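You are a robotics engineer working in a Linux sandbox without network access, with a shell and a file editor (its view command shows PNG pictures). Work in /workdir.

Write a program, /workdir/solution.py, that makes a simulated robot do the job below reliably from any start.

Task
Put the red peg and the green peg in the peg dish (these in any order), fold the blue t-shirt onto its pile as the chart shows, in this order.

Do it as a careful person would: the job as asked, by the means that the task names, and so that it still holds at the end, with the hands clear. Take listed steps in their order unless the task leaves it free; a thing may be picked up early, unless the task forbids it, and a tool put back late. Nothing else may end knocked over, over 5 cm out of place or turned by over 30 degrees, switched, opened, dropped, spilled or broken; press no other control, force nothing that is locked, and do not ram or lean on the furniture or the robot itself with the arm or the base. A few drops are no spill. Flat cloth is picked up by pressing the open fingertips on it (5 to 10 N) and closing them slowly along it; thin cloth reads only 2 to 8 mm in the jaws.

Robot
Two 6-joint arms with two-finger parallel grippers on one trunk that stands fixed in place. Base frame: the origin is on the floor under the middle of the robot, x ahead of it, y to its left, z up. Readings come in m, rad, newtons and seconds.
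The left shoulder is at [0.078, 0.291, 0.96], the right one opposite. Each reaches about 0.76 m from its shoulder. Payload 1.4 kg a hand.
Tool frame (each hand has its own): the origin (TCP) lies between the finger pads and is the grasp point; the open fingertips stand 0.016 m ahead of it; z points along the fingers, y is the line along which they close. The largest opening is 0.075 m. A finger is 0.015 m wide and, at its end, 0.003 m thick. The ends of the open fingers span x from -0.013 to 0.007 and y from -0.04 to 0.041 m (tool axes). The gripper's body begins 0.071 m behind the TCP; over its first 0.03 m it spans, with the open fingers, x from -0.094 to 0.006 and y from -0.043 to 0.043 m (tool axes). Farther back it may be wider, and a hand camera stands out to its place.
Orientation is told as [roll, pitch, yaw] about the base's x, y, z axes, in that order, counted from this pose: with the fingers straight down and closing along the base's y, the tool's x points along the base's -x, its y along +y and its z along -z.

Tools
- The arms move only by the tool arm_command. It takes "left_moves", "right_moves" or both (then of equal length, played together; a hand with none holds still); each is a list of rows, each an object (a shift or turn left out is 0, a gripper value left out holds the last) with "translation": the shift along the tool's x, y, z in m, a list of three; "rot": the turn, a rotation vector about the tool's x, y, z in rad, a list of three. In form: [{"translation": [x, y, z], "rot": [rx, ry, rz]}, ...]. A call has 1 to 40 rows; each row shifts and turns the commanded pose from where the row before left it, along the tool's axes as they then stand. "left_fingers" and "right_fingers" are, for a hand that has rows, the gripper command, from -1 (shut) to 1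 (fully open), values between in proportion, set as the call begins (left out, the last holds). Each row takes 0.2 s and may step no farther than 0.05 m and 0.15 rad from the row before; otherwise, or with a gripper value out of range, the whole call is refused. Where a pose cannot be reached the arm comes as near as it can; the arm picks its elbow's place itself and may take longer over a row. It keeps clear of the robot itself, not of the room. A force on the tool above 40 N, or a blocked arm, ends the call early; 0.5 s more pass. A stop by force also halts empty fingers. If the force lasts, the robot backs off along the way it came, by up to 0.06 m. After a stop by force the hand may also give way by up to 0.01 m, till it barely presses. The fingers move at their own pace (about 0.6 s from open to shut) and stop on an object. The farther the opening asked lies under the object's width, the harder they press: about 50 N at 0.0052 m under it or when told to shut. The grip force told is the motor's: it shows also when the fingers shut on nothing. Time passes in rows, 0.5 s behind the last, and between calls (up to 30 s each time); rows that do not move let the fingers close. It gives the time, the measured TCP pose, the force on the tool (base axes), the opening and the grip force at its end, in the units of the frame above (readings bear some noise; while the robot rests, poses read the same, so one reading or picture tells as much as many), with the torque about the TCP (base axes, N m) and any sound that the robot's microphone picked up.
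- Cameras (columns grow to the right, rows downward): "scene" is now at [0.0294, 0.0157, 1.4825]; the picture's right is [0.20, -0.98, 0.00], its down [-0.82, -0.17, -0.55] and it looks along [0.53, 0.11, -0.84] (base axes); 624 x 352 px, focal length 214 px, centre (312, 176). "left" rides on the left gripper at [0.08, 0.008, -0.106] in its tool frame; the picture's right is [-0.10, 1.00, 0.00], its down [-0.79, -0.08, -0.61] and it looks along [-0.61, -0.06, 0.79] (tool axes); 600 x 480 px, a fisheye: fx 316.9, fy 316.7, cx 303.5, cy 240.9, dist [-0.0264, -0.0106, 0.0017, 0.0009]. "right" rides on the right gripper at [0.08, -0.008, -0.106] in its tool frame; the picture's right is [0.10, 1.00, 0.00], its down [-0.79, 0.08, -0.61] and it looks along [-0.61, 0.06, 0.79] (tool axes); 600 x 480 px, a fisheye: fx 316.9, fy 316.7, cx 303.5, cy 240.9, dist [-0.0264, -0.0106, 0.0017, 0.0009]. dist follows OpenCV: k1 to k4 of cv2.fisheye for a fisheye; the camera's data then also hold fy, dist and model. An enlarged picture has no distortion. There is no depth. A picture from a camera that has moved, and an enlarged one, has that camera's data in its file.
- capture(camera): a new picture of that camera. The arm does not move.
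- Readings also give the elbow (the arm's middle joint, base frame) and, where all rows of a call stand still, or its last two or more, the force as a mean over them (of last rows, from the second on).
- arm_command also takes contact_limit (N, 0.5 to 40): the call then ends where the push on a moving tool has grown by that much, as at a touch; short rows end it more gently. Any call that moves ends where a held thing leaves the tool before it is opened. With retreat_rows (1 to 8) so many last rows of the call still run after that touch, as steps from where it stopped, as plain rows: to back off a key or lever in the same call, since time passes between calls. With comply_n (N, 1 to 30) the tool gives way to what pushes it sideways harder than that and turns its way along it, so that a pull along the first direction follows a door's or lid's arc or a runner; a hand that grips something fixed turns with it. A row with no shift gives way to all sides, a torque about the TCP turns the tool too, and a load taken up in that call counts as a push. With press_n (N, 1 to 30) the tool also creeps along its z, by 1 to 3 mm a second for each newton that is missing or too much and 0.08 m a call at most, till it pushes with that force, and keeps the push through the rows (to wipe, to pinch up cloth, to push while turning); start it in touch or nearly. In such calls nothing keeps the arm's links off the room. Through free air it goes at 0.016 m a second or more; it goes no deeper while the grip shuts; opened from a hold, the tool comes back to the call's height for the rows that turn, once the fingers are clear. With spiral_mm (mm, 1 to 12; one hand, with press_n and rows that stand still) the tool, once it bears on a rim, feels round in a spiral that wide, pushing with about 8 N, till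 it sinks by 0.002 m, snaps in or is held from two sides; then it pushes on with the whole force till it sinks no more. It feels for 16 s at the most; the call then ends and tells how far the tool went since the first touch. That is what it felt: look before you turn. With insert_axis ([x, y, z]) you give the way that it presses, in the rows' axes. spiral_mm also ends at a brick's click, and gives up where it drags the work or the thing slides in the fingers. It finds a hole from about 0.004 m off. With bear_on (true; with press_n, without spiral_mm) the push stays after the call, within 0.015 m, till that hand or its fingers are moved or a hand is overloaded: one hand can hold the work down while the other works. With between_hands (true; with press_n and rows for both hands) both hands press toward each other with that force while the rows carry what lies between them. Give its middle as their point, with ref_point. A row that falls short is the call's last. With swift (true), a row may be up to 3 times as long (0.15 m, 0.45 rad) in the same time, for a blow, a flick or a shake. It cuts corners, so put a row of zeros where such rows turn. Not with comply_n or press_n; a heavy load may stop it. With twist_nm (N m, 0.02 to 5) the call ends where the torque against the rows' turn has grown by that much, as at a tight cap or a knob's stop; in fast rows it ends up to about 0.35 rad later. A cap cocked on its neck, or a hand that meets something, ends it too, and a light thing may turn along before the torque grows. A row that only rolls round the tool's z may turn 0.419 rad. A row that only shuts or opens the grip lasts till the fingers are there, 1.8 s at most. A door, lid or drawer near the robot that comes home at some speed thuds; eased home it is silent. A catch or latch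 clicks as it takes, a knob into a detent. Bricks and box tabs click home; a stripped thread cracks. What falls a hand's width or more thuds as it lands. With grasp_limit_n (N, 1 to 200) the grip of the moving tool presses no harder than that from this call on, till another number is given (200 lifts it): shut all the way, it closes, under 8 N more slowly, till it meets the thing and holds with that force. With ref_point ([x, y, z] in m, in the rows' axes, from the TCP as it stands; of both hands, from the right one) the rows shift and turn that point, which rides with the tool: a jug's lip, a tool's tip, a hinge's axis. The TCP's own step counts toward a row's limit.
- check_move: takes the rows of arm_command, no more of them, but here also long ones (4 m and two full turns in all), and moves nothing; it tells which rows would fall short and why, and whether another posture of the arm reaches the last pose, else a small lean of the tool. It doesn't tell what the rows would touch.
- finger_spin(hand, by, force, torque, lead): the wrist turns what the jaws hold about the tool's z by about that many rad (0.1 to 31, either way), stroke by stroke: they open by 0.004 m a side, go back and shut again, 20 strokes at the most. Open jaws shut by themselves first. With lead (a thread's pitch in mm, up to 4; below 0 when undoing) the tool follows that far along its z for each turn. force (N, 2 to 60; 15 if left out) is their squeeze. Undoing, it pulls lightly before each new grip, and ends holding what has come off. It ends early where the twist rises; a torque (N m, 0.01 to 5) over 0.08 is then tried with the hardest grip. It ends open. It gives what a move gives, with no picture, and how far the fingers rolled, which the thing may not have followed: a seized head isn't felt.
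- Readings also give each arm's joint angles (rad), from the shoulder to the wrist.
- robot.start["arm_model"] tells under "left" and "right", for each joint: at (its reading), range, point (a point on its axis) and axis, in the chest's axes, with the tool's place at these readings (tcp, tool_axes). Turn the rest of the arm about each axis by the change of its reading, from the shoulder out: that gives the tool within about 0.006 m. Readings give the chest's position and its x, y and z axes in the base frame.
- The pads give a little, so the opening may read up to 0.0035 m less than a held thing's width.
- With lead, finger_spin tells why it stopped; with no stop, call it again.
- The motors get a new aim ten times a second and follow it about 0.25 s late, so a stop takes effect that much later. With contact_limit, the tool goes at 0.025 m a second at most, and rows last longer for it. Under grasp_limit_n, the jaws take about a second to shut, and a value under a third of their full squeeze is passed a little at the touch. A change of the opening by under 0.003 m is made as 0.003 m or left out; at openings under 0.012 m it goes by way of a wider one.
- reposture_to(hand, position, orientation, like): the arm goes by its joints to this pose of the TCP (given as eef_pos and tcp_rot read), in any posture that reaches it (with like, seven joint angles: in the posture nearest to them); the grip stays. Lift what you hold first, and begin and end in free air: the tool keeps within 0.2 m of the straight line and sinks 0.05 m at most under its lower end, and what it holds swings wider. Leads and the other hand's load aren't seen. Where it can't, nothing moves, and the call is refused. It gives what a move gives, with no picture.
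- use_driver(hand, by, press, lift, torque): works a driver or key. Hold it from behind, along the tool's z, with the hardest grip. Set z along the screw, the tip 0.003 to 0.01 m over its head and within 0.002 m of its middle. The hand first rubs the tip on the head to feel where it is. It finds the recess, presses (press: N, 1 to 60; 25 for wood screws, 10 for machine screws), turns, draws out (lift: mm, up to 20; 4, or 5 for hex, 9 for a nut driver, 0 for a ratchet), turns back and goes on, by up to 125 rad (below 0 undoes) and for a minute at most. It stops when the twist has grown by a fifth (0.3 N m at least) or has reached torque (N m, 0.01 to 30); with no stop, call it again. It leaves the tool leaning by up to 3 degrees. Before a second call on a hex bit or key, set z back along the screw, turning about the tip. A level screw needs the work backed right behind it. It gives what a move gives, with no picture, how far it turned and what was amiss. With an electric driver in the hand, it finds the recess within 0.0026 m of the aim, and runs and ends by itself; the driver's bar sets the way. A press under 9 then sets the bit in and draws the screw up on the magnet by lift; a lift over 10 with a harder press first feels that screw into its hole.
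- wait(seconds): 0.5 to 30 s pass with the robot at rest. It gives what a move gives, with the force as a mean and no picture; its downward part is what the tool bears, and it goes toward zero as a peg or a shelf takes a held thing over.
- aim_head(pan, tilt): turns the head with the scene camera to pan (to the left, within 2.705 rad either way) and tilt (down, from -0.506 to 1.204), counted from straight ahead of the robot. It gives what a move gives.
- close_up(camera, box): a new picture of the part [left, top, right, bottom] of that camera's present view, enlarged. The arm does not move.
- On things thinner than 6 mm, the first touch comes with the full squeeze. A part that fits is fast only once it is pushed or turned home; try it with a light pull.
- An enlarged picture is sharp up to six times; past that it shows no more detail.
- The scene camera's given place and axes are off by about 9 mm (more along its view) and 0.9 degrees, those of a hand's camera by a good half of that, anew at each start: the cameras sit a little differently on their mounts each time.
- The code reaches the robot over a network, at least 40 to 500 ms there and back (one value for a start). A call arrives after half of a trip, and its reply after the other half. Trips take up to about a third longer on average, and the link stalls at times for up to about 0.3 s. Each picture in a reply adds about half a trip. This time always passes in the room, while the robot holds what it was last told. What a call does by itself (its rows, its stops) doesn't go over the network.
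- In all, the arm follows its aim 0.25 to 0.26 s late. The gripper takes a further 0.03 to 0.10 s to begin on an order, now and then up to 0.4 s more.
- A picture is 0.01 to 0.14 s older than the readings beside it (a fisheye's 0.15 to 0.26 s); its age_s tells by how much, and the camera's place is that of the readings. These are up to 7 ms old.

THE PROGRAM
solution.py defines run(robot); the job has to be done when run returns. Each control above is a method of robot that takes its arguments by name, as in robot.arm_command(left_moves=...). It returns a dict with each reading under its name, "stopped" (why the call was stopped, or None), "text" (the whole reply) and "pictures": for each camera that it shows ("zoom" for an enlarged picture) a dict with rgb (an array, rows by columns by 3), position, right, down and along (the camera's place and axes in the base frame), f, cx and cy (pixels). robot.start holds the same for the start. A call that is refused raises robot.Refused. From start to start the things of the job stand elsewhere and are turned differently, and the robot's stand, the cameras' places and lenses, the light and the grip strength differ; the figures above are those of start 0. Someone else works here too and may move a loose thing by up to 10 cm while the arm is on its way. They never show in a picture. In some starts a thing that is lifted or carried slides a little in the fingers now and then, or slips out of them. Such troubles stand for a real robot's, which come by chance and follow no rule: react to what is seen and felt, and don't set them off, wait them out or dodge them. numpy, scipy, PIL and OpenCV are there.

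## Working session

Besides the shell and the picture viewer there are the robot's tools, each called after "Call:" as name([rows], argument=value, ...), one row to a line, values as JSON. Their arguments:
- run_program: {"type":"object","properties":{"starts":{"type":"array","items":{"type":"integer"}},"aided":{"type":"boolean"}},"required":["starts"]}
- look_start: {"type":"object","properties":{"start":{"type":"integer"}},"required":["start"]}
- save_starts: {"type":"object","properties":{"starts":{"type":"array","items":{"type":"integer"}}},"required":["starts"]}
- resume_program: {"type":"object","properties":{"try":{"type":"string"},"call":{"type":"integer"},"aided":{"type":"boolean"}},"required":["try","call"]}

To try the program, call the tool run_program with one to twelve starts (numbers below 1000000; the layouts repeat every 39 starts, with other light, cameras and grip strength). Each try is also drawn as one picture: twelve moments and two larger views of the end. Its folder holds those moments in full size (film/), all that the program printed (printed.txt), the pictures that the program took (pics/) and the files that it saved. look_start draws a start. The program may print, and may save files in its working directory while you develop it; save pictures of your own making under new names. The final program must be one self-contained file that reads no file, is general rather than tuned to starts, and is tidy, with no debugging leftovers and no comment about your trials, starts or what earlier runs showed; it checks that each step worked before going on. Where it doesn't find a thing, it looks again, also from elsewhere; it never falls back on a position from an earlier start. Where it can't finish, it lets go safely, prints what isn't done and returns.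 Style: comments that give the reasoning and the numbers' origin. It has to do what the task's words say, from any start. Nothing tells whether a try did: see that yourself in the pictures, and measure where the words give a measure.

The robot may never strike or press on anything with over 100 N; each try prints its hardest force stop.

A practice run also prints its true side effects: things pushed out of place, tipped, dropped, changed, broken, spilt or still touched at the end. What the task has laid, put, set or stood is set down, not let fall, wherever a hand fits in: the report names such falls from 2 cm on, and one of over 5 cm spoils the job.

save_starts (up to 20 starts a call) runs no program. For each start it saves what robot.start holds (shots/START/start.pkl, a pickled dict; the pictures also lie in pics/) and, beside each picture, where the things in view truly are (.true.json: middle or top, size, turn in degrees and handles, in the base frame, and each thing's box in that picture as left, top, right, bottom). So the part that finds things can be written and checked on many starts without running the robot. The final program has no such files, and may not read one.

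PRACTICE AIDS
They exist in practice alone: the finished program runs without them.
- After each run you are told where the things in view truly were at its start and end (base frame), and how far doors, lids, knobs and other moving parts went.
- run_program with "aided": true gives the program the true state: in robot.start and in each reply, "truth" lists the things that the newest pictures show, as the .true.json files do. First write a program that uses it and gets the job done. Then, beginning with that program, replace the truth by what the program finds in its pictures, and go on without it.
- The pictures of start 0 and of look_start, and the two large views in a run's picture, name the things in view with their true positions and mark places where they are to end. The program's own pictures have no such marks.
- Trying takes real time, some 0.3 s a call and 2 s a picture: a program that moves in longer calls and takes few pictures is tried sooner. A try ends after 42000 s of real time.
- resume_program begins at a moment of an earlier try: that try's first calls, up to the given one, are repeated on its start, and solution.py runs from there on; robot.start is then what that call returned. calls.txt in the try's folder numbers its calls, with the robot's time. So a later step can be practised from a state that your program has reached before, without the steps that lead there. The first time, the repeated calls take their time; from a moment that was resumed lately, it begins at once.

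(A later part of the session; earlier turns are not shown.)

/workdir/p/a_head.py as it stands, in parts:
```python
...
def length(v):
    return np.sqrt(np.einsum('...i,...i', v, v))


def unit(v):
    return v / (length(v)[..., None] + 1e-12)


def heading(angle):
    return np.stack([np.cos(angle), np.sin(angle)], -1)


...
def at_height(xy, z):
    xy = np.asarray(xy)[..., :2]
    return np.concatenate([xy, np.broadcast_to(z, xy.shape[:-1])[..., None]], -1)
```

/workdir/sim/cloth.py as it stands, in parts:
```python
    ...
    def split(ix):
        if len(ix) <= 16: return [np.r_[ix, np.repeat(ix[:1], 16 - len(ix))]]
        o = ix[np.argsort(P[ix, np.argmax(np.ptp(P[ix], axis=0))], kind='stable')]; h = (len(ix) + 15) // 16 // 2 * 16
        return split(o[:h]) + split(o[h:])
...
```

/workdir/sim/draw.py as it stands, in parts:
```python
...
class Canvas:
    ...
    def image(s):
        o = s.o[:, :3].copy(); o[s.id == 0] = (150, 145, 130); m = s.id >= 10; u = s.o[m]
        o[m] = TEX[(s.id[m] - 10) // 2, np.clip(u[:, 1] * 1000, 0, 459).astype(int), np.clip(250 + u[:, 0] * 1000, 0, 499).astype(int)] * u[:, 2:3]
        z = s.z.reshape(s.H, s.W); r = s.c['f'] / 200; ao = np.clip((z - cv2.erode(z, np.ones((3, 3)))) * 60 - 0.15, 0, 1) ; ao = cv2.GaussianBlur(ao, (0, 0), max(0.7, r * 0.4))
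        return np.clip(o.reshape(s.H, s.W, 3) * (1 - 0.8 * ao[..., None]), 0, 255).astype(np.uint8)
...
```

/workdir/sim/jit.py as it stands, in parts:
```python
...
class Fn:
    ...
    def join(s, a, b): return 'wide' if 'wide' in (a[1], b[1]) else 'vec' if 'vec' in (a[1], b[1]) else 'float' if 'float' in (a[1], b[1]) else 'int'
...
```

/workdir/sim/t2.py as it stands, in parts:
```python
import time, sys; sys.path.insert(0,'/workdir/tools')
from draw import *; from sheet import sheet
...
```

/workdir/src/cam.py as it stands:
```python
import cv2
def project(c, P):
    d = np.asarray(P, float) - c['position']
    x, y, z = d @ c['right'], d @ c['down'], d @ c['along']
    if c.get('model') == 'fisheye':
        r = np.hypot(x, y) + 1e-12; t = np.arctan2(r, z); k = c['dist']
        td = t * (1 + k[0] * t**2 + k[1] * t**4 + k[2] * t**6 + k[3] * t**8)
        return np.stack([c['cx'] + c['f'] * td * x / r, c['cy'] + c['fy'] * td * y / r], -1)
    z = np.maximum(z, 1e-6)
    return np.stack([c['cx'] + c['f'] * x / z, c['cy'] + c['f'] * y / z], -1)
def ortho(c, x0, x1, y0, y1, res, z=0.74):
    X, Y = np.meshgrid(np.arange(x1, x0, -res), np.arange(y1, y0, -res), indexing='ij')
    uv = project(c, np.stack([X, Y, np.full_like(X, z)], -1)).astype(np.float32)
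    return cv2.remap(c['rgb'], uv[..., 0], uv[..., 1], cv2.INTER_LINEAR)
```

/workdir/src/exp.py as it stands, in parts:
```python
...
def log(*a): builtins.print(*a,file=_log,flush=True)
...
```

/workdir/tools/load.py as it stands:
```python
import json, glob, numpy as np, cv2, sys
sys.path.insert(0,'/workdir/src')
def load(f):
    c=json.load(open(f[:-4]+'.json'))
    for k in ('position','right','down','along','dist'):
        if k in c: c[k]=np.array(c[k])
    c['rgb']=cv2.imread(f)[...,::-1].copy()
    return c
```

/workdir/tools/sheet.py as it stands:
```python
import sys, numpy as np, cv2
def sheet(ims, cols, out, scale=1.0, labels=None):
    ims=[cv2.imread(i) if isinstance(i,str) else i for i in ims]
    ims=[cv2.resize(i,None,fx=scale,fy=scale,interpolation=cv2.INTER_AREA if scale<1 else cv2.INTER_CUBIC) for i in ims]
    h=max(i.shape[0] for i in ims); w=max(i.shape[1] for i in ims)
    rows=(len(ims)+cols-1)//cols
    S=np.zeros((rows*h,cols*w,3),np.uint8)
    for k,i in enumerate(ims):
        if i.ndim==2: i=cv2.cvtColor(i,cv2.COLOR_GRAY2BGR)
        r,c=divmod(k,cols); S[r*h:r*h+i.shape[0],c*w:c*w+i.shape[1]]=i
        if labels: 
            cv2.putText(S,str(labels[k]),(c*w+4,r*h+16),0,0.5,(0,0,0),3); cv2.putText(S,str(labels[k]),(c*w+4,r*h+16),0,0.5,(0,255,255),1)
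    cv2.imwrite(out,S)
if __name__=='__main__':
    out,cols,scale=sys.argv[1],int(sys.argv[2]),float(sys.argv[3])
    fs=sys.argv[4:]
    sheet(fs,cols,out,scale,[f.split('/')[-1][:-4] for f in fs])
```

```bash
cd /workdir && cat runs/009_start1/pics/004_zoom.json runs/009_start1/pics/009_right.json; echo; python - <<'E'
import pickle
s=pickle.load(open('shots/0/start.pkl','rb'))
print({k:(type(v),v) for k,v in s['pictures']['left'].items() if k!='rgb'})
E
cat > tools/prog.py <<'E'
import glob,sys,json,numpy as np,cv2
sys.path.insert(0,'/workdir/tools')
from load import load
from sheet import sheet
np.set_printoptions(precision=3,suppress=True,linewidth=200)
def source(upto='z'): return ''.join(open(f).read() for f in sorted(glob.glob('/workdir/p/[a-z]_*.py')) if f.split('/')[-1][0]<=upto)
def use(g,upto='z'): exec(compile(source(upto),'prog','exec'),g)
def things(n): return sum((json.load(open(f'/workdir/shots/{n%39}/pics/000_{c}.true.json'))['things'] for c in ('scene','left','right')),[])
def clear():
    out={}
    for d in sorted(glob.glob('/workdir/runs/005*')+glob.glob('/workdir/runs/009*')):
        out[int(d.split('start')[1])]=sorted(glob.glob(d+'/pics/*_scene.png'))[1]
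    return out
def show(m): 
    m=m if m.ndim==3 else np.repeat(m[...,None].astype(np.uint8)*255,3,2)
    return np.ascontiguousarray(m[::-1,::-1,::-1])
E
cat > /tmp/t.py <<'E'
import sys; sys.path.insert(0,'/workdir/tools'); from prog import *; use(globals(),'c'); from cam import project
for n,f in clear().items():
    c=load(f); im=c['rgb'].astype(float)+1; L=np.log(im); ch=np.stack([L[...,0]-L[...,1],L[...,2]-L[...,1],L[...,1]],-1)
    uv=project(c,at_height(MAP_POINTS,TABLE)).astype('f'); o=cv2.remap(ch.astype('f'),uv[...,0],uv[...,1],cv2.INTER_NEAREST)
    reg=o[250:400,300:600].reshape(-1,3); w=np.median(reg,0); s=f'{n:2d} wood {w.round(2)} sd {np.median(abs(reg-w),0).round(2)}'
    wh=o[380:,300:600].reshape(-1,3); wh=wh[(abs(wh[:,0])<0.12)&(wh[:,1]>w[1]+0.15)&(wh[:,1]<0.2)&(wh[:,2]>w[2]-0.1)]
    s+=f' white {(np.median(wh,0)-w).round(2)}'
    seen=set()
    for t in things(n):
        if 'centre' in t and t['name'] in('peg','peg dish') and tuple(t['centre']) not in seen:
            seen.add(tuple(t['centre'])); p=o[length(MAP_POINTS-t['centre'][:2])<0.04]-w; k=np.argsort(-length(p[:,:2]))[:120]; s+=f" {t['name'][-3:]} {np.median(p[k],0).round(2)}"
    print(s)
E
python /tmp/t.py
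```

```text
{"position": [0.0305, 0.0, 1.482], "right": [0.0007, -1.0, 0.0], "down": [-0.8417, -0.0006, -0.54], "along": [0.54, 0.0004, -0.8417], "f": 437.8, "cx": 312.0, "cy": 179.5, "age_s": 0.028}{"position": [0.4232, -0.422, 0.8875], "right": [0.9998, -0.0202, 0.0032], "down": [-0.0179, -0.7918, 0.6105], "along": [-0.0099, -0.6104, -0.792], "f": 316.9, "cx": 303.5, "cy": 240.9, "fy": 316.7, "dist": [-0.0264, -0.0106, 0.0017, 0.0009], "model": "fisheye", "age_s": 0.183}
{'position': (<class 'numpy.ndarray'>, array([0.2167, 0.159 , 1.1146])), 'right': (<class 'numpy.ndarray'>, array([ 0.0996,  0.9949, -0.0141])), 'down': (<class 'numpy.ndarray'>, array([ 0.7837, -0.0697,  0.6173])), 'along': (<class 'numpy.ndarray'>, array([ 0.6132, -0.0725, -0.7866])), 'f': (<class 'float'>, 316.9), 'cx': (<class 'float'>, 303.5), 'cy': (<class 'float'>, 240.9), 'fy': (<class 'float'>, 316.7), 'dist': (<class 'numpy.ndarray'>, array([-0.0264, -0.0106,  0.0017,  0.0009])), 'model': (<class 'str'>, 'fisheye'), 'age_s': (<class 'float'>, 0.158)}Traceback (most recent call last):
  File "/tmp/t.py", line 4, in <module>
    uv=project(c,at_height(MAP_POINTS,TABLE)).astype('f'); o=cv2.remap(ch.astype('f'),uv[...,0],uv[...,1],cv2.INTER_NEAREST)
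       ~~~~~~~^^^^^^^^^^^^^^^^^^^^^^^^^^^^^^^
  File "/workdir/src/cam.py", line 3, in project
    d = np.asarray(P, float) - c['position']
        ^^
NameError: name 'np' is not defined
```

```bash
cd /workdir && sed -i '1i import numpy as np' src/cam.py && python /tmp/t.py
```

```text
 0 wood [ 0.11 -0.23  5.21] sd [0.02 0.08 0.07] white [-0.06  0.18  0.13] peg [ 1.07 -0.26 -1.24] peg [-0.61 -0.76 -0.68] ish [ 0.   -1.72  0.04]
12 wood [ 0.09 -0.24  5.2 ] sd [0.04 0.08 0.07] white [-0.08  0.24  0.18] peg [ 1.21  0.07 -1.74] peg [-0.72 -0.63 -0.57] ish [-0.01 -1.66  0.04]
16 wood [ 0.09 -0.21  5.25] sd [0.02 0.04 0.04] white [-0.09  0.22  0.17] peg [ 1.59  0.14 -1.92] peg [-0.89 -1.05 -1.21] ish [ 0.06 -1.43 -0.12]
17 wood [ 0.13 -0.3   5.23] sd [0.02 0.04 0.05] white [-0.09  0.26  0.16] peg [ 1.55 -0.   -2.09] peg [-0.83 -1.58 -1.18] ish [ 0.04 -1.63 -0.11]
21 wood [ 0.1  -0.25  5.21] sd [0.02 0.07 0.05] white [-0.06  0.19  0.12] peg [ 1.38 -0.09 -1.63] peg [-0.35 -0.49 -0.5 ] ish [ 0.   -1.64  0.04]
22 wood [-0.01 -0.16  5.32] sd [0.02 0.06 0.05] white [-0.07  0.19  0.13] peg [ 1.13  0.13 -1.34] peg [-0.86 -0.73 -0.83]
23 wood [ 0.08 -0.2   5.1 ] sd [0.02 0.07 0.09] white [-0.06  0.18  0.14] peg [ 1.29 -0.33 -1.6 ] peg [-0.59 -0.44 -0.53]
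29 wood [ 0.06 -0.26  5.29] sd [0.02 0.08 0.1 ] white [-0.03  0.15  0.13] peg [ 1.32 -0.13 -1.58] peg [-0.81 -0.59 -0.29]
 3 wood [ 0.17 -0.35  5.18] sd [0.03 0.04 0.07] white [-0.12  0.3   0.22] peg [ 2.07 -1.58 -2.7 ] peg [-0.88 -1.11 -0.92] ish [ 0.02 -1.65 -0.05]
33 wood [ 0.04 -0.13  5.32] sd [0.01 0.04 0.03] white [nan nan nan] peg [ 0.8  -0.06 -1.02] peg [-0.76 -0.71 -0.83] ish [ 0.01 -1.53 -0.01]
36 wood [ 0.14 -0.26  5.18] sd [0.02 0.04 0.05] white [-0.1   0.25  0.17] peg [ 1.16 -0.08 -1.51] peg [-0.58 -0.44 -0.33] ish [ 0.04 -1.61 -0.06]
 8 wood [ 0.13 -0.34  5.21] sd [0.04 0.07 0.08] white [-0.09  0.27  0.16] peg [ 1.52 -0.55 -1.85] peg [-0.83 -2.8  -1.6 ] ish [ 0.04 -1.5  -0.05]
 1 wood [ 0.06 -0.11  5.11] sd [0.06 0.16 0.15] white [-0.08  0.16 -0.06] peg [ 1.37 -0.16 -1.55] peg [-0.68 -0.79 -0.55] ish [ 0.03 -1.73  0.05]
10 wood [ 0.11 -0.26  5.09] sd [0.05 0.09 0.12] white [-0.07  0.22  0.2 ] peg [ 1.63 -0.14 -2.15] peg [-0.66 -0.61 -0.37] ish [ 0.09 -1.64 -0.1 ]
14 wood [ 0.09 -0.28  5.23] sd [0.03 0.06 0.07] white [-0.08  0.24  0.16] peg [ 1.63 -0.41 -2.28] peg [-0.8  -1.02 -0.74] ish [ 0.08 -1.63 -0.16]
15 wood [ 0.   -0.22  5.21] sd [0.01 0.04 0.03] white [-0.07  0.23  0.11] peg [ 1.31 -0.05 -1.85] peg [-0.71 -0.48 -0.27] ish [ 0.01 -1.5  -0.04]
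 7 wood [ 0.09 -0.23  5.28] sd [0.01 0.07 0.04] white [-0.06  0.18  0.12] peg [ 1.52 -0.25 -1.81] peg [-0.81 -0.93 -0.72] ish [ 0.02 -1.56 -0.02]
 9 wood [ 0.12 -0.31  5.14] sd [0.04 0.07 0.09] white [-0.1   0.28  0.22] peg [ 1.56  0.17 -1.96] peg [-0.54 -0.84 -0.74] ish [ 0.08 -1.88 -0.11]
numpy/_core/fromnumeric.py:3860: RuntimeWarning: Mean of empty slice.
  return _methods._mean(a, axis=axis, dtype=dtype,
numpy/_core/_methods.py:136: RuntimeWarning: invalid value encountered in divide
  ret = um.true_divide(
```

```bash
cd /workdir && cat > p/d_see.py <<'E'
# ---------------------------------------------------------------- seeing
class View:
    """One picture: its geometry, and the colour classes of its pixels."""

    def __init__(self, picture):
        self.rgb = np.asarray(picture['rgb'])
        self.position = np.array(picture['position'], float)
        self.axes = np.array([picture[k] for k in ('right', 'down', 'along')], float)
        self.focal = np.array([picture['f'], picture.get('fy', picture['f'])])
        self.centre = np.array([picture['cx'], picture['cy']])
        self.fisheye = picture['dist'] if picture.get('model') == 'fisheye' else None
        # Logarithms of colour ratios do not change with shade; the 6 calms dark pixels.
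        red, green, blue = np.moveaxis(
            np.log(cv2.GaussianBlur(self.rgb.astype(np.float32), (0, 0), 0.7) + 6), -1, 0)
        r, b = red - green, blue - green
        self.warmth, self.light = r - b, np.maximum(np.maximum(red, green), blue)
        # Wood reads r = 0 to 0.2 and b = -0.1 to -0.4; each limit is about half way to a thing.
        lit = self.light > np.log(45)
        self.red = lit & (r > 0.55) & (b > -0.6 * r - 0.3)
        self.green = lit & (r < -0.25) & (b < -0.2)
        self.yellow = lit & (b < -0.9) & (np.abs(r - 0.1) < 0.3)
        self.blue = (self.light > np.log(30)) & (b - r > 0.42) & (b > 0.08)

    def _radius(self, angle):
        if self.fisheye is None:
            return np.tan(np.minimum(angle, 1.5))
        return angle * np.polyval(np.r_[self.fisheye[::-1], 1], angle ** 2)

    def pixels(self, points):
        local = (points - self.position) @ self.axes.T
        off_axis = length(local[..., :2]) + 1e-9
        scale = self._radius(np.arctan2(off_axis, local[..., 2])) / off_axis
        return self.centre + self.focal * local[..., :2] * scale[..., None]

    def rays(self, pixels):
        offset = (np.asarray(pixels, float) - self.centre) / self.focal
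        table = np.linspace(0, 1.4, 400)
        angle = np.interp(length(offset), self._radius(table), table)
        return at_height(unit(offset) * np.sin(angle)[..., None], np.cos(angle)) @ self.axes

    def cast(self, pixels, z):
        """Where the pixels' rays meet the level z."""
        rays = self.rays(pixels)
        return (self.position + rays * (z - self.position[2]) / np.minimum(rays[..., 2:], -0.02))[..., :2]

    def on_level(self, z, *images, points=MAP_POINTS):
        """Pixel images laid out as maps, as if all they show lay at the level z."""
        where = np.clip(self.pixels(at_height(points, z)), -9, 9999).astype(np.float32)
        maps = [cv2.remap(image.astype(np.float32), where, None, cv2.INTER_LINEAR) for image in images]
        return [m > 0.5 if image.dtype == bool else m for m, image in zip(maps, images)]


def disc(radius):
    return cv2.getStructuringElement(cv2.MORPH_ELLIPSE, (2 * round(radius / CELL) + 1,) * 2)


def grown(mask, by):
    """A map region grown by some metres, or shrunk if they are below zero."""
    return (cv2.dilate if by > 0 else cv2.erode)(mask.astype(np.uint8), disc(abs(by))) > 0


def area(mask):
    return np.count_nonzero(mask) * CELL ** 2


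def parts(mask, least):
    """The connected parts of a map region that cover at least some square metres, largest first."""
    _, labels, stats, _ = cv2.connectedComponentsWithStats(mask.astype(np.uint8))
    sizes = stats[1:, cv2.CC_STAT_AREA] * CELL ** 2
    return [labels == k + 1 for k in np.argsort(-sizes) if sizes[k] >= least]


def outline(mask):
    """The outer border of a region's largest part, anticlockwise, in metres."""
    borders = cv2.findContours(mask.astype(np.uint8), cv2.RETR_EXTERNAL, cv2.CHAIN_APPROX_NONE)[0]
    return MAP_ORIGIN + CELL * max(borders, key=cv2.contourArea)[:, 0, ::-1]


def polygon(corners):
    cells = np.round(16 * (np.asarray(corners) - MAP_ORIGIN) / CELL).astype(np.int32)
    return cv2.fillPoly(np.zeros(MAP_SHAPE, np.uint8), [cells[:, ::-1]], 1, shift=4) > 0


def hull(mask):
    return polygon(cv2.convexHull(MAP_POINTS[mask].astype(np.float32))[:, 0])


def rectangle(mask):
    """Middle, size (short, long) and direction of the long side of the least box round a region."""
    middle, size, degrees = cv2.minAreaRect(MAP_POINTS[mask].astype(np.float32))
    return np.array(middle), np.sort(size), np.radians(degrees + 90 * (size[0] < size[1]))


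def find_table(view):
    """Maps of the table top, and of what stands tall on it (the chart)."""
    warmth, light, blue, yellow = view.on_level(TABLE, view.warmth, view.light, view.blue, view.yellow)
    warmth, light = (cv2.medianBlur(m, 5) for m in (warmth, light))
    things = np.any(parts(grown(grown(blue | yellow, -0.01), 0.01), 0.008)[:5] + [yellow], 0)
    near = length(MAP_POINTS - [0.4, 0]) < 0.45
    ring = grown(things, 0.05) & ~grown(things, 0.025) & near & (light > np.log(90))
    # The chart, walls and floor are all at least 0.15 less warm than the wood.
    wood = ((np.abs(warmth - np.median(warmth[ring]) - 0.1) < 0.19)
            & (light > np.median(light[ring]) - 0.3))
    wood = grown(grown(wood, -0.008), 0.008)
    top = hull(max(parts(wood, 0.02), key=lambda part: area(part & ring)))
    pale = top & ~wood & ~grown(things, 0.02) & (light > np.median(light[ring]) - 0.5)
    chart = parts(grown(grown(pale, 0.006), -0.03), 0.005)[:1]
    return top, np.any([hull(grown(part, 0.024)) for part in chart] + [np.zeros(MAP_SHAPE)], 0)


E
cat > /tmp/t.py <<'E'
import sys,time; sys.path.insert(0,'/workdir/tools'); from prog import *; use(globals(),'d')
ims=[];lb=[]
for n,f in clear().items():
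    t=time.process_time(); v=View(load(f)); top,chart=find_table(v); t=time.process_time()-t; o=v.on_level(TABLE,v.rgb,v.red,v.green,v.yellow,v.blue); im=o[0].astype(np.uint8)
    for m,c in zip([top,chart]+o[1:],[(255,0,255),(0,255,255),(255,255,0),(0,255,0),(255,0,0),(255,255,255)]):
        cv2.drawContours(im,cv2.findContours(m.astype(np.uint8),cv2.RETR_LIST,1)[0],-1,c,2)
    ims.append(show(im)); lb.append(f'{n} {t:.2f}')
sheet(ims,4,'view/a.png',0.5,lb)
E
python /tmp/t.py
```

```text
(no output)
```

View /workdir/view/a.png

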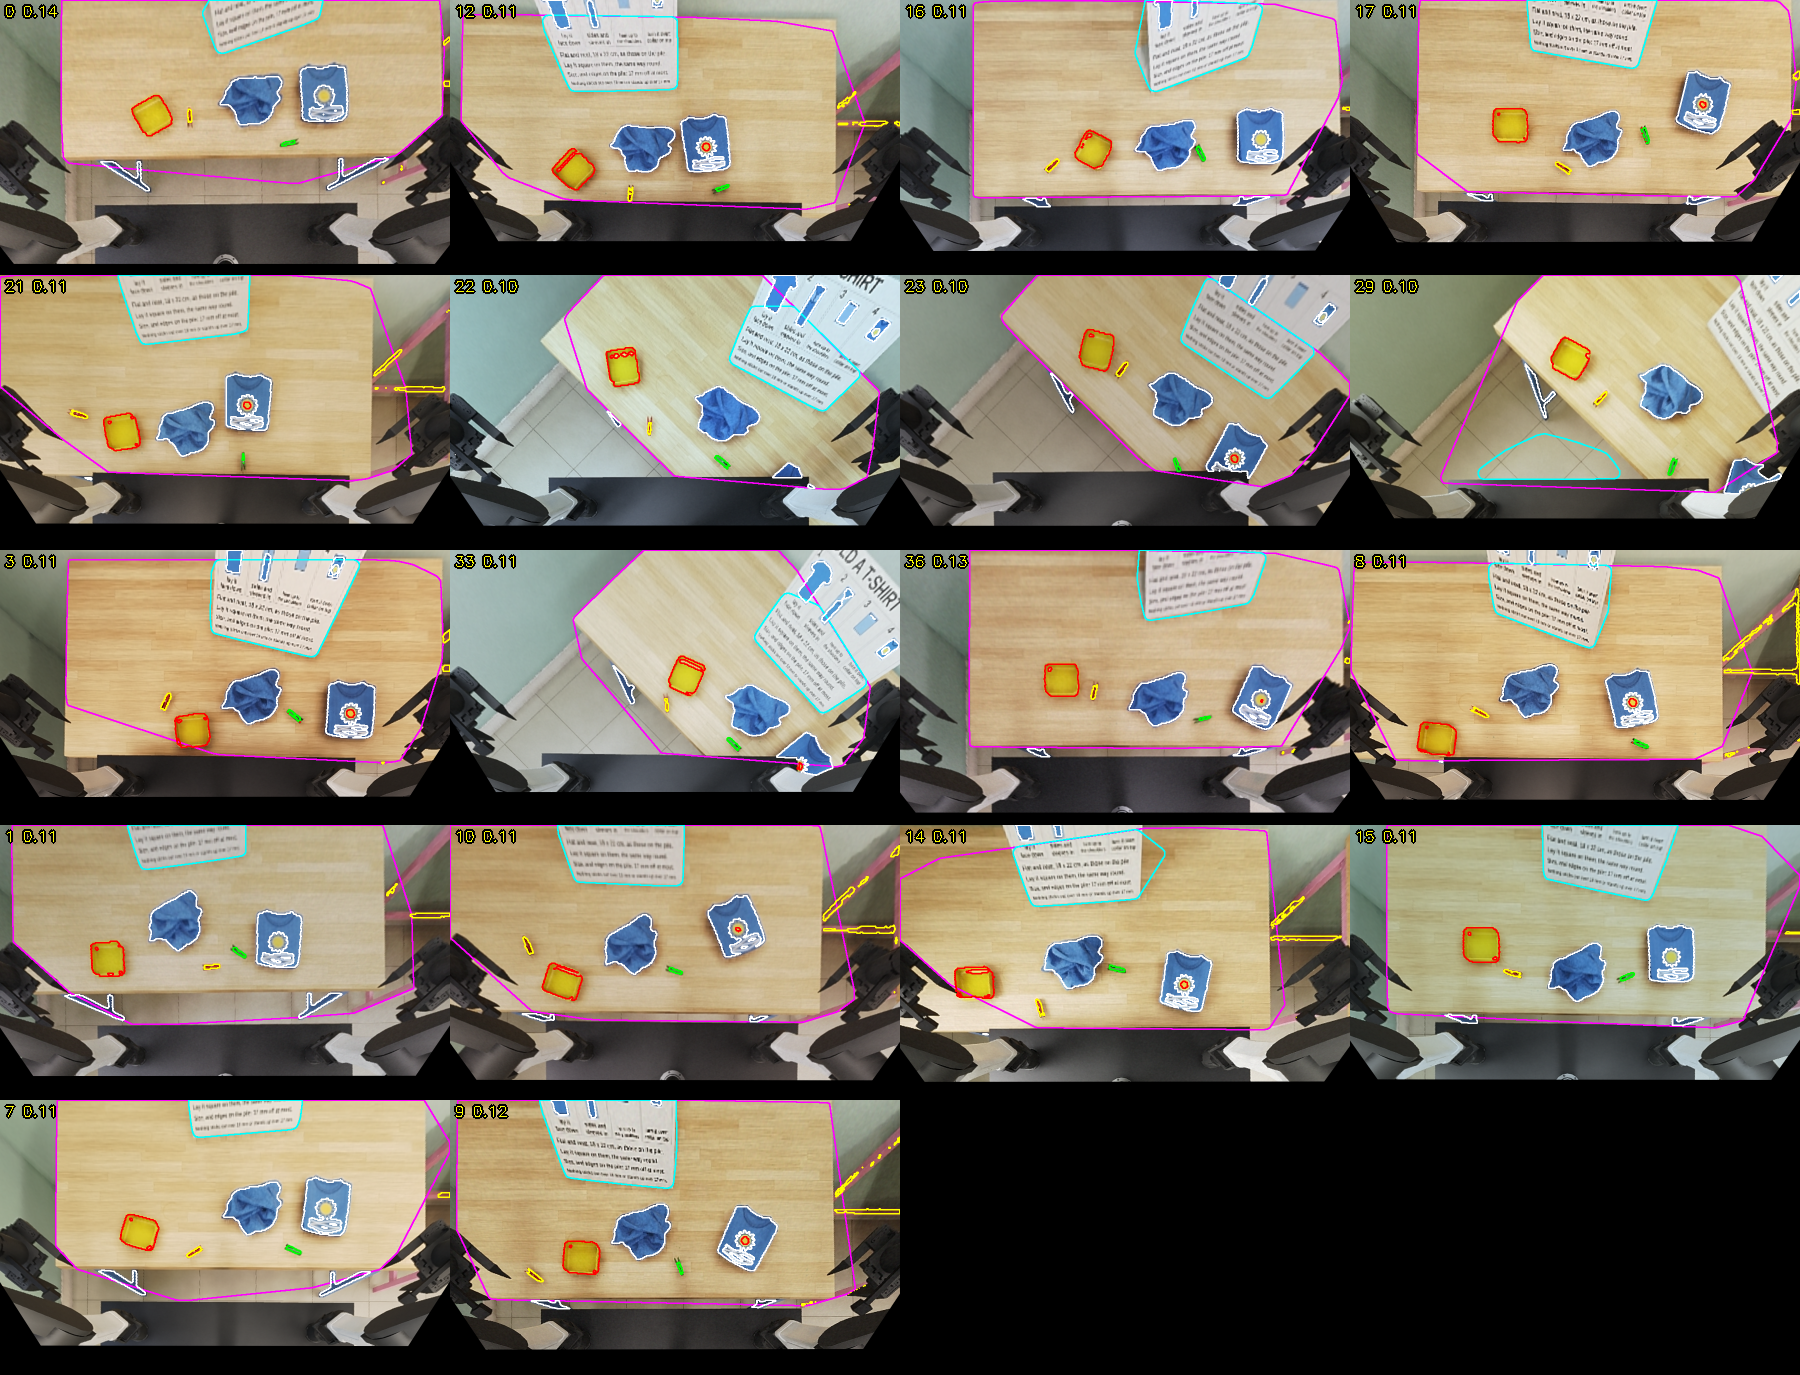

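```bash
cd /workdir && python - <<'E'
s=open('p/d_see.py').read()
s=s[:s.index('def find_table')]+'''def blue_things(view, z=TABLE):
    """Map of all that is blue and broad, with the print's holes filled."""
    blue = grown(grown(view.on_level(z, view.blue)[0], 0.008), -0.008)
    return ndimage.binary_fill_holes(blue)


def find_front(view, things):
    """Map of how far each cell lies behind the table's front edge.

    The edge is the longest straight step from dim to bright that has all things behind it.
    If none shows, the table reaches under the trunk.
    """
    light = cv2.GaussianBlur(view.on_level(TABLE, view.light)[0], (0, 0), 2)
    seen = ~grown((light < np.log(85)) | things, 0.014) & (length(MAP_POINTS - [0.3, 0]) < 0.65)
    slope = np.stack(np.gradient(light), -1)
    seen &= length(slope) > 0.008
    points, slope, held = MAP_POINTS[seen], unit(slope[seen]), MAP_POINTS[things][::20]
    best = (0.3 * 0.004 / CELL ** 2, heading(0.0), 0.1)      # an edge shows for 0.3 m at least
    for inward in heading(np.radians(np.arange(-70, 70, 0.5))):
        along = slope @ inward
        votes, steps = np.histogram(points @ inward, 200, (-0.2, 0.6),
                                    weights=np.sign(along) * (np.abs(along) > 0.95))
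        votes = np.convolve(votes, [0.25, 0.5, 0.25], 'same') * (steps[1:] < np.min(held @ inward) + 0.02)
        if votes.max() > best[0]:
            best = (votes.max(), inward, steps[np.argmax(votes) + 1])
    return MAP_POINTS @ best[1] - best[2]


def find_chart(view, things, depth):
    """Map of the chart, which stands on the table and is less warm in colour than the wood."""
    warmth, light = (cv2.medianBlur(m, 5) for m in view.on_level(TABLE, view.warmth, view.light))
    ring = grown(things, 0.05) & ~grown(things, 0.025) & (depth > 0.02) & (light > np.log(90))
    pale = ((warmth < np.median(warmth[ring]) - 0.12) & (light > np.median(light[ring]) - 0.3)
            & (np.abs(depth - 0.42) < 0.22) & ~grown(things, 0.01) & (length(MAP_POINTS) < 1.0))
    found = parts(grown(grown(pale, 0.008), -0.028), 0.004)
    if not found:
        return np.zeros(MAP_SHAPE, bool)
    return hull(grown(max(found, key=lambda part: np.median(light[part])), 0.022))


def find_cloths(view):
    """Maps of the broad blue things within reach, from left to right."""
    blue = blue_things(view) & (length(MAP_POINTS - [0.1, 0]) < 0.85)
    cores = parts(grown(blue, -0.024), 0.0005)
    found = [grown(core, 0.04) & blue for core in cores if length(MAP_POINTS[core].mean(0)) < 0.85]
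    return sorted(found, key=lambda part: -MAP_POINTS[part][:, 1].mean())


def find_dish(view):
    """Map of the yellow dish at the height of its rim, or None."""
    yellow = grown(grown(view.on_level(TABLE + 0.025, view.yellow)[0], 0.006), -0.006)
    found = parts(yellow & (length(MAP_POINTS) < 1.0), 0.006)
    return hull(found[0]) if found else None


'''
open('p/d_see.py','w').write(s)
E
cat > /tmp/t.py <<'E'
import sys,time; sys.path.insert(0,'/workdir/tools'); from prog import *; use(globals(),'d')
ims=[];lb=[]
for n,f in clear().items():
    t=time.process_time(); v=View(load(f)); cl=find_cloths(v); dish=find_dish(v); th=np.any(cl+[dish],0); depth=find_front(v,th); chart=find_chart(v,th,depth); t=time.process_time()-t; o=v.on_level(TABLE,v.rgb,v.red,v.green); im=o[0].astype(np.uint8)
    for m,c in zip([depth>0,chart,dish]+o[1:]+cl,[(255,0,255),(0,255,255),(255,0,0),(255,255,0),(0,255,0),(255,255,255),(0,0,0),(255,0,0)]):
        cv2.drawContours(im,cv2.findContours(m.astype(np.uint8),cv2.RETR_LIST,1)[0],-1,c,2)
    ims.append(show(im)); lb.append(f'{n} {t:.2f} {len(cl)}')
sheet(ims,5,'view/a.png',0.4,lb)
E
python /tmp/t.py
```

```text
(no output)
```

View /workdir/view/a.png

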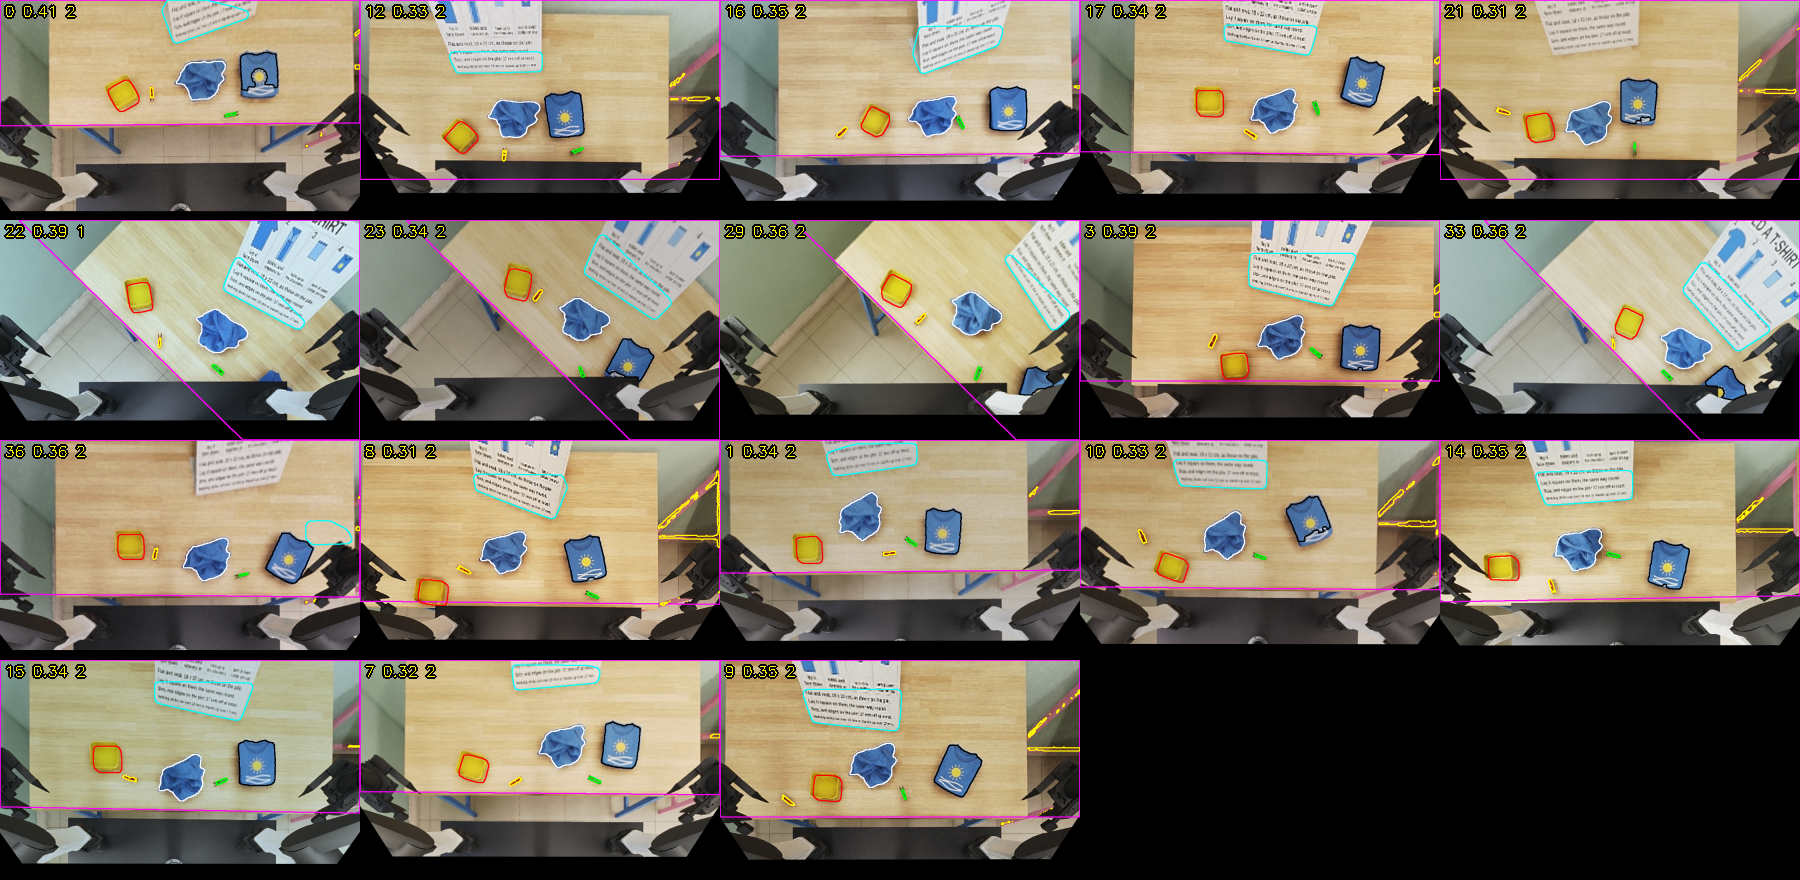

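```bash
cd /workdir && python - <<'E'
s=open('p/d_see.py').read()
a,b=s.index('def blue_things'),s.index('def find_front')
s=s[:a]+'''def cloth_map(view, z=TABLE):
    """Map of the blue cloth, with its print: all that is less warm than wood between blue."""
    blue, warmth, light = view.on_level(z, view.blue, view.warmth, view.light)
    blue = grown(grown(blue, -0.002), 0.002)
    closed = grown(grown(blue, 0.016), -0.016)
    ring = grown(closed, 0.03) & ~closed & (light > np.log(90))
    if not ring.any():
        return blue
    pale = (warmth < np.median(warmth[ring]) - 0.2) & (light > np.log(90))
    cloth = blue | closed & pale
    for hole in parts(closed & ~cloth | ndimage.binary_fill_holes(cloth) & ~cloth, 0):
        if not (grown(hole, CELL) & ~hole & ~cloth).any():
            cloth |= hole
    return cloth


'''+s[b:]
s=s.replace('''    cloth = blue | closed & pale
    for hole in parts(closed & ~cloth | ndimage.binary_fill_holes(cloth) & ~cloth, 0):
        if not (grown(hole, CELL) & ~hole & ~cloth).any():
            cloth |= hole
    return cloth
''','''    return ndimage.binary_fill_holes(blue | closed & pale)
''').replace('blue_things(view)','cloth_map(view)')
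s=s.replace('(np.abs(depth - 0.42) < 0.22)','(np.abs(depth - 0.47) < 0.27)').replace('''    found = parts(grown(grown(pale, 0.008), -0.028), 0.004)
    if not found:
        return np.zeros(MAP_SHAPE, bool)
    return hull(grown(max(found, key=lambda part: np.median(light[part])), 0.022))
''','''    writing = np.abs(cv2.Laplacian(light, cv2.CV_32F))
    found = parts(grown(grown(pale, 0.008), -0.028), 0.004)
    if not found:
        return np.zeros(MAP_SHAPE, bool)
    return hull(grown(max(found, key=lambda part: writing[part].sum()), 0.022))
''')
open('p/d_see.py','w').write(s)
E
python /tmp/t.py; python tools/sheet.py view/b.png 4 0.7 runs/009_start1/pics/009_right.png runs/009_start7/pics/0[0-9][1-9]_left.png runs/007_start2/pics/02[19]_*t.png runs/007_start4/pics/0[2-9]*t.png runs/009_start15/pics/009*t.png runs/009_start14/pics/009*t.png
```

```text
[ WARN:0@0.147] global loadsave.cpp:275 findDecoder imread_('runs/009_start15/pics/009*t.png'): can't open/read file: check file path/integrity
Traceback (most recent call last):
  File "/workdir/tools/sheet.py", line 17, in <module>
    sheet(fs,cols,out,scale,[f.split('/')[-1][:-4] for f in fs])
    ~~~~~^^^^^^^^^^^^^^^^^^^^^^^^^^^^^^^^^^^^^^^^^^^^^^^^^^^^^^^
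  File "/workdir/tools/sheet.py", line 4, in sheet
    ims=[cv2.resize(i,None,fx=scale,fy=scale,interpolation=cv2.INTER_AREA if scale<1 else cv2.INTER_CUBIC) for i in ims]
         ~~~~~~~~~~^^^^^^^^^^^^^^^^^^^^^^^^^^^^^^^^^^^^^^^^^^^^^^^^^^^^^^^^^^^^^^^^^^^^^^^^^^^^^^^^^^^^^^^
cv2.error: OpenCV(4.12.0) /io/opencv/modules/imgproc/src/resize.cpp:4208: error: (-215:Assertion failed) !ssize.empty() in function 'resize'
```

View /workdir/view/b.png

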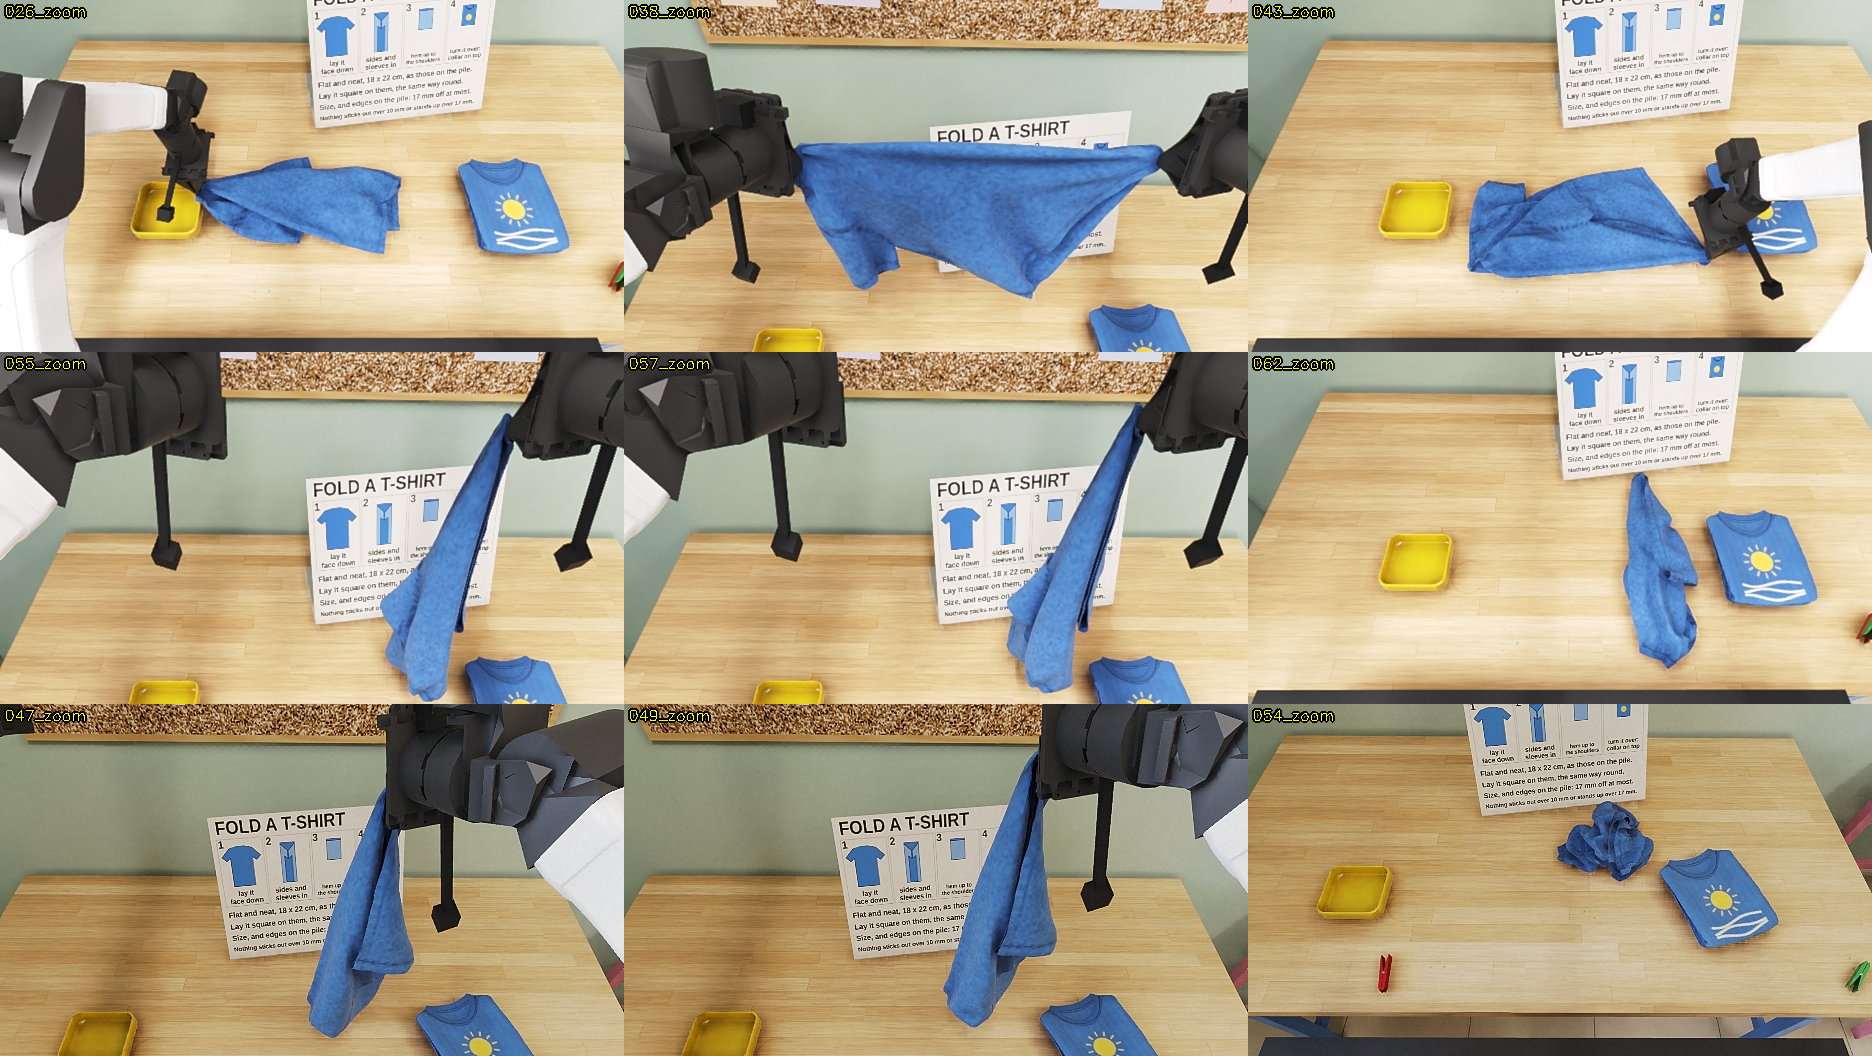

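```bash
cd /workdir && cp view/b.png view/real_cloth.png; python tools/sheet.py view/b.png 4 0.65 runs/009_start1/pics/009_right.png runs/007_start2/pics/02[19]_*t.png $(ls runs/007_start4/pics/0[2-9]*t.png | head -3) $(ls runs/009_start15/pics/0[0-9][1-9]*t.png | head -1) $(ls runs/009_start14/pics/0[0-9][1-9]*t.png | head -1) shots/{0,3,22,31}/pics/000_left.png
```

```text
ls: cannot access 'runs/009_start15/pics/0[0-9][1-9]*t.png': No such file or directory
```

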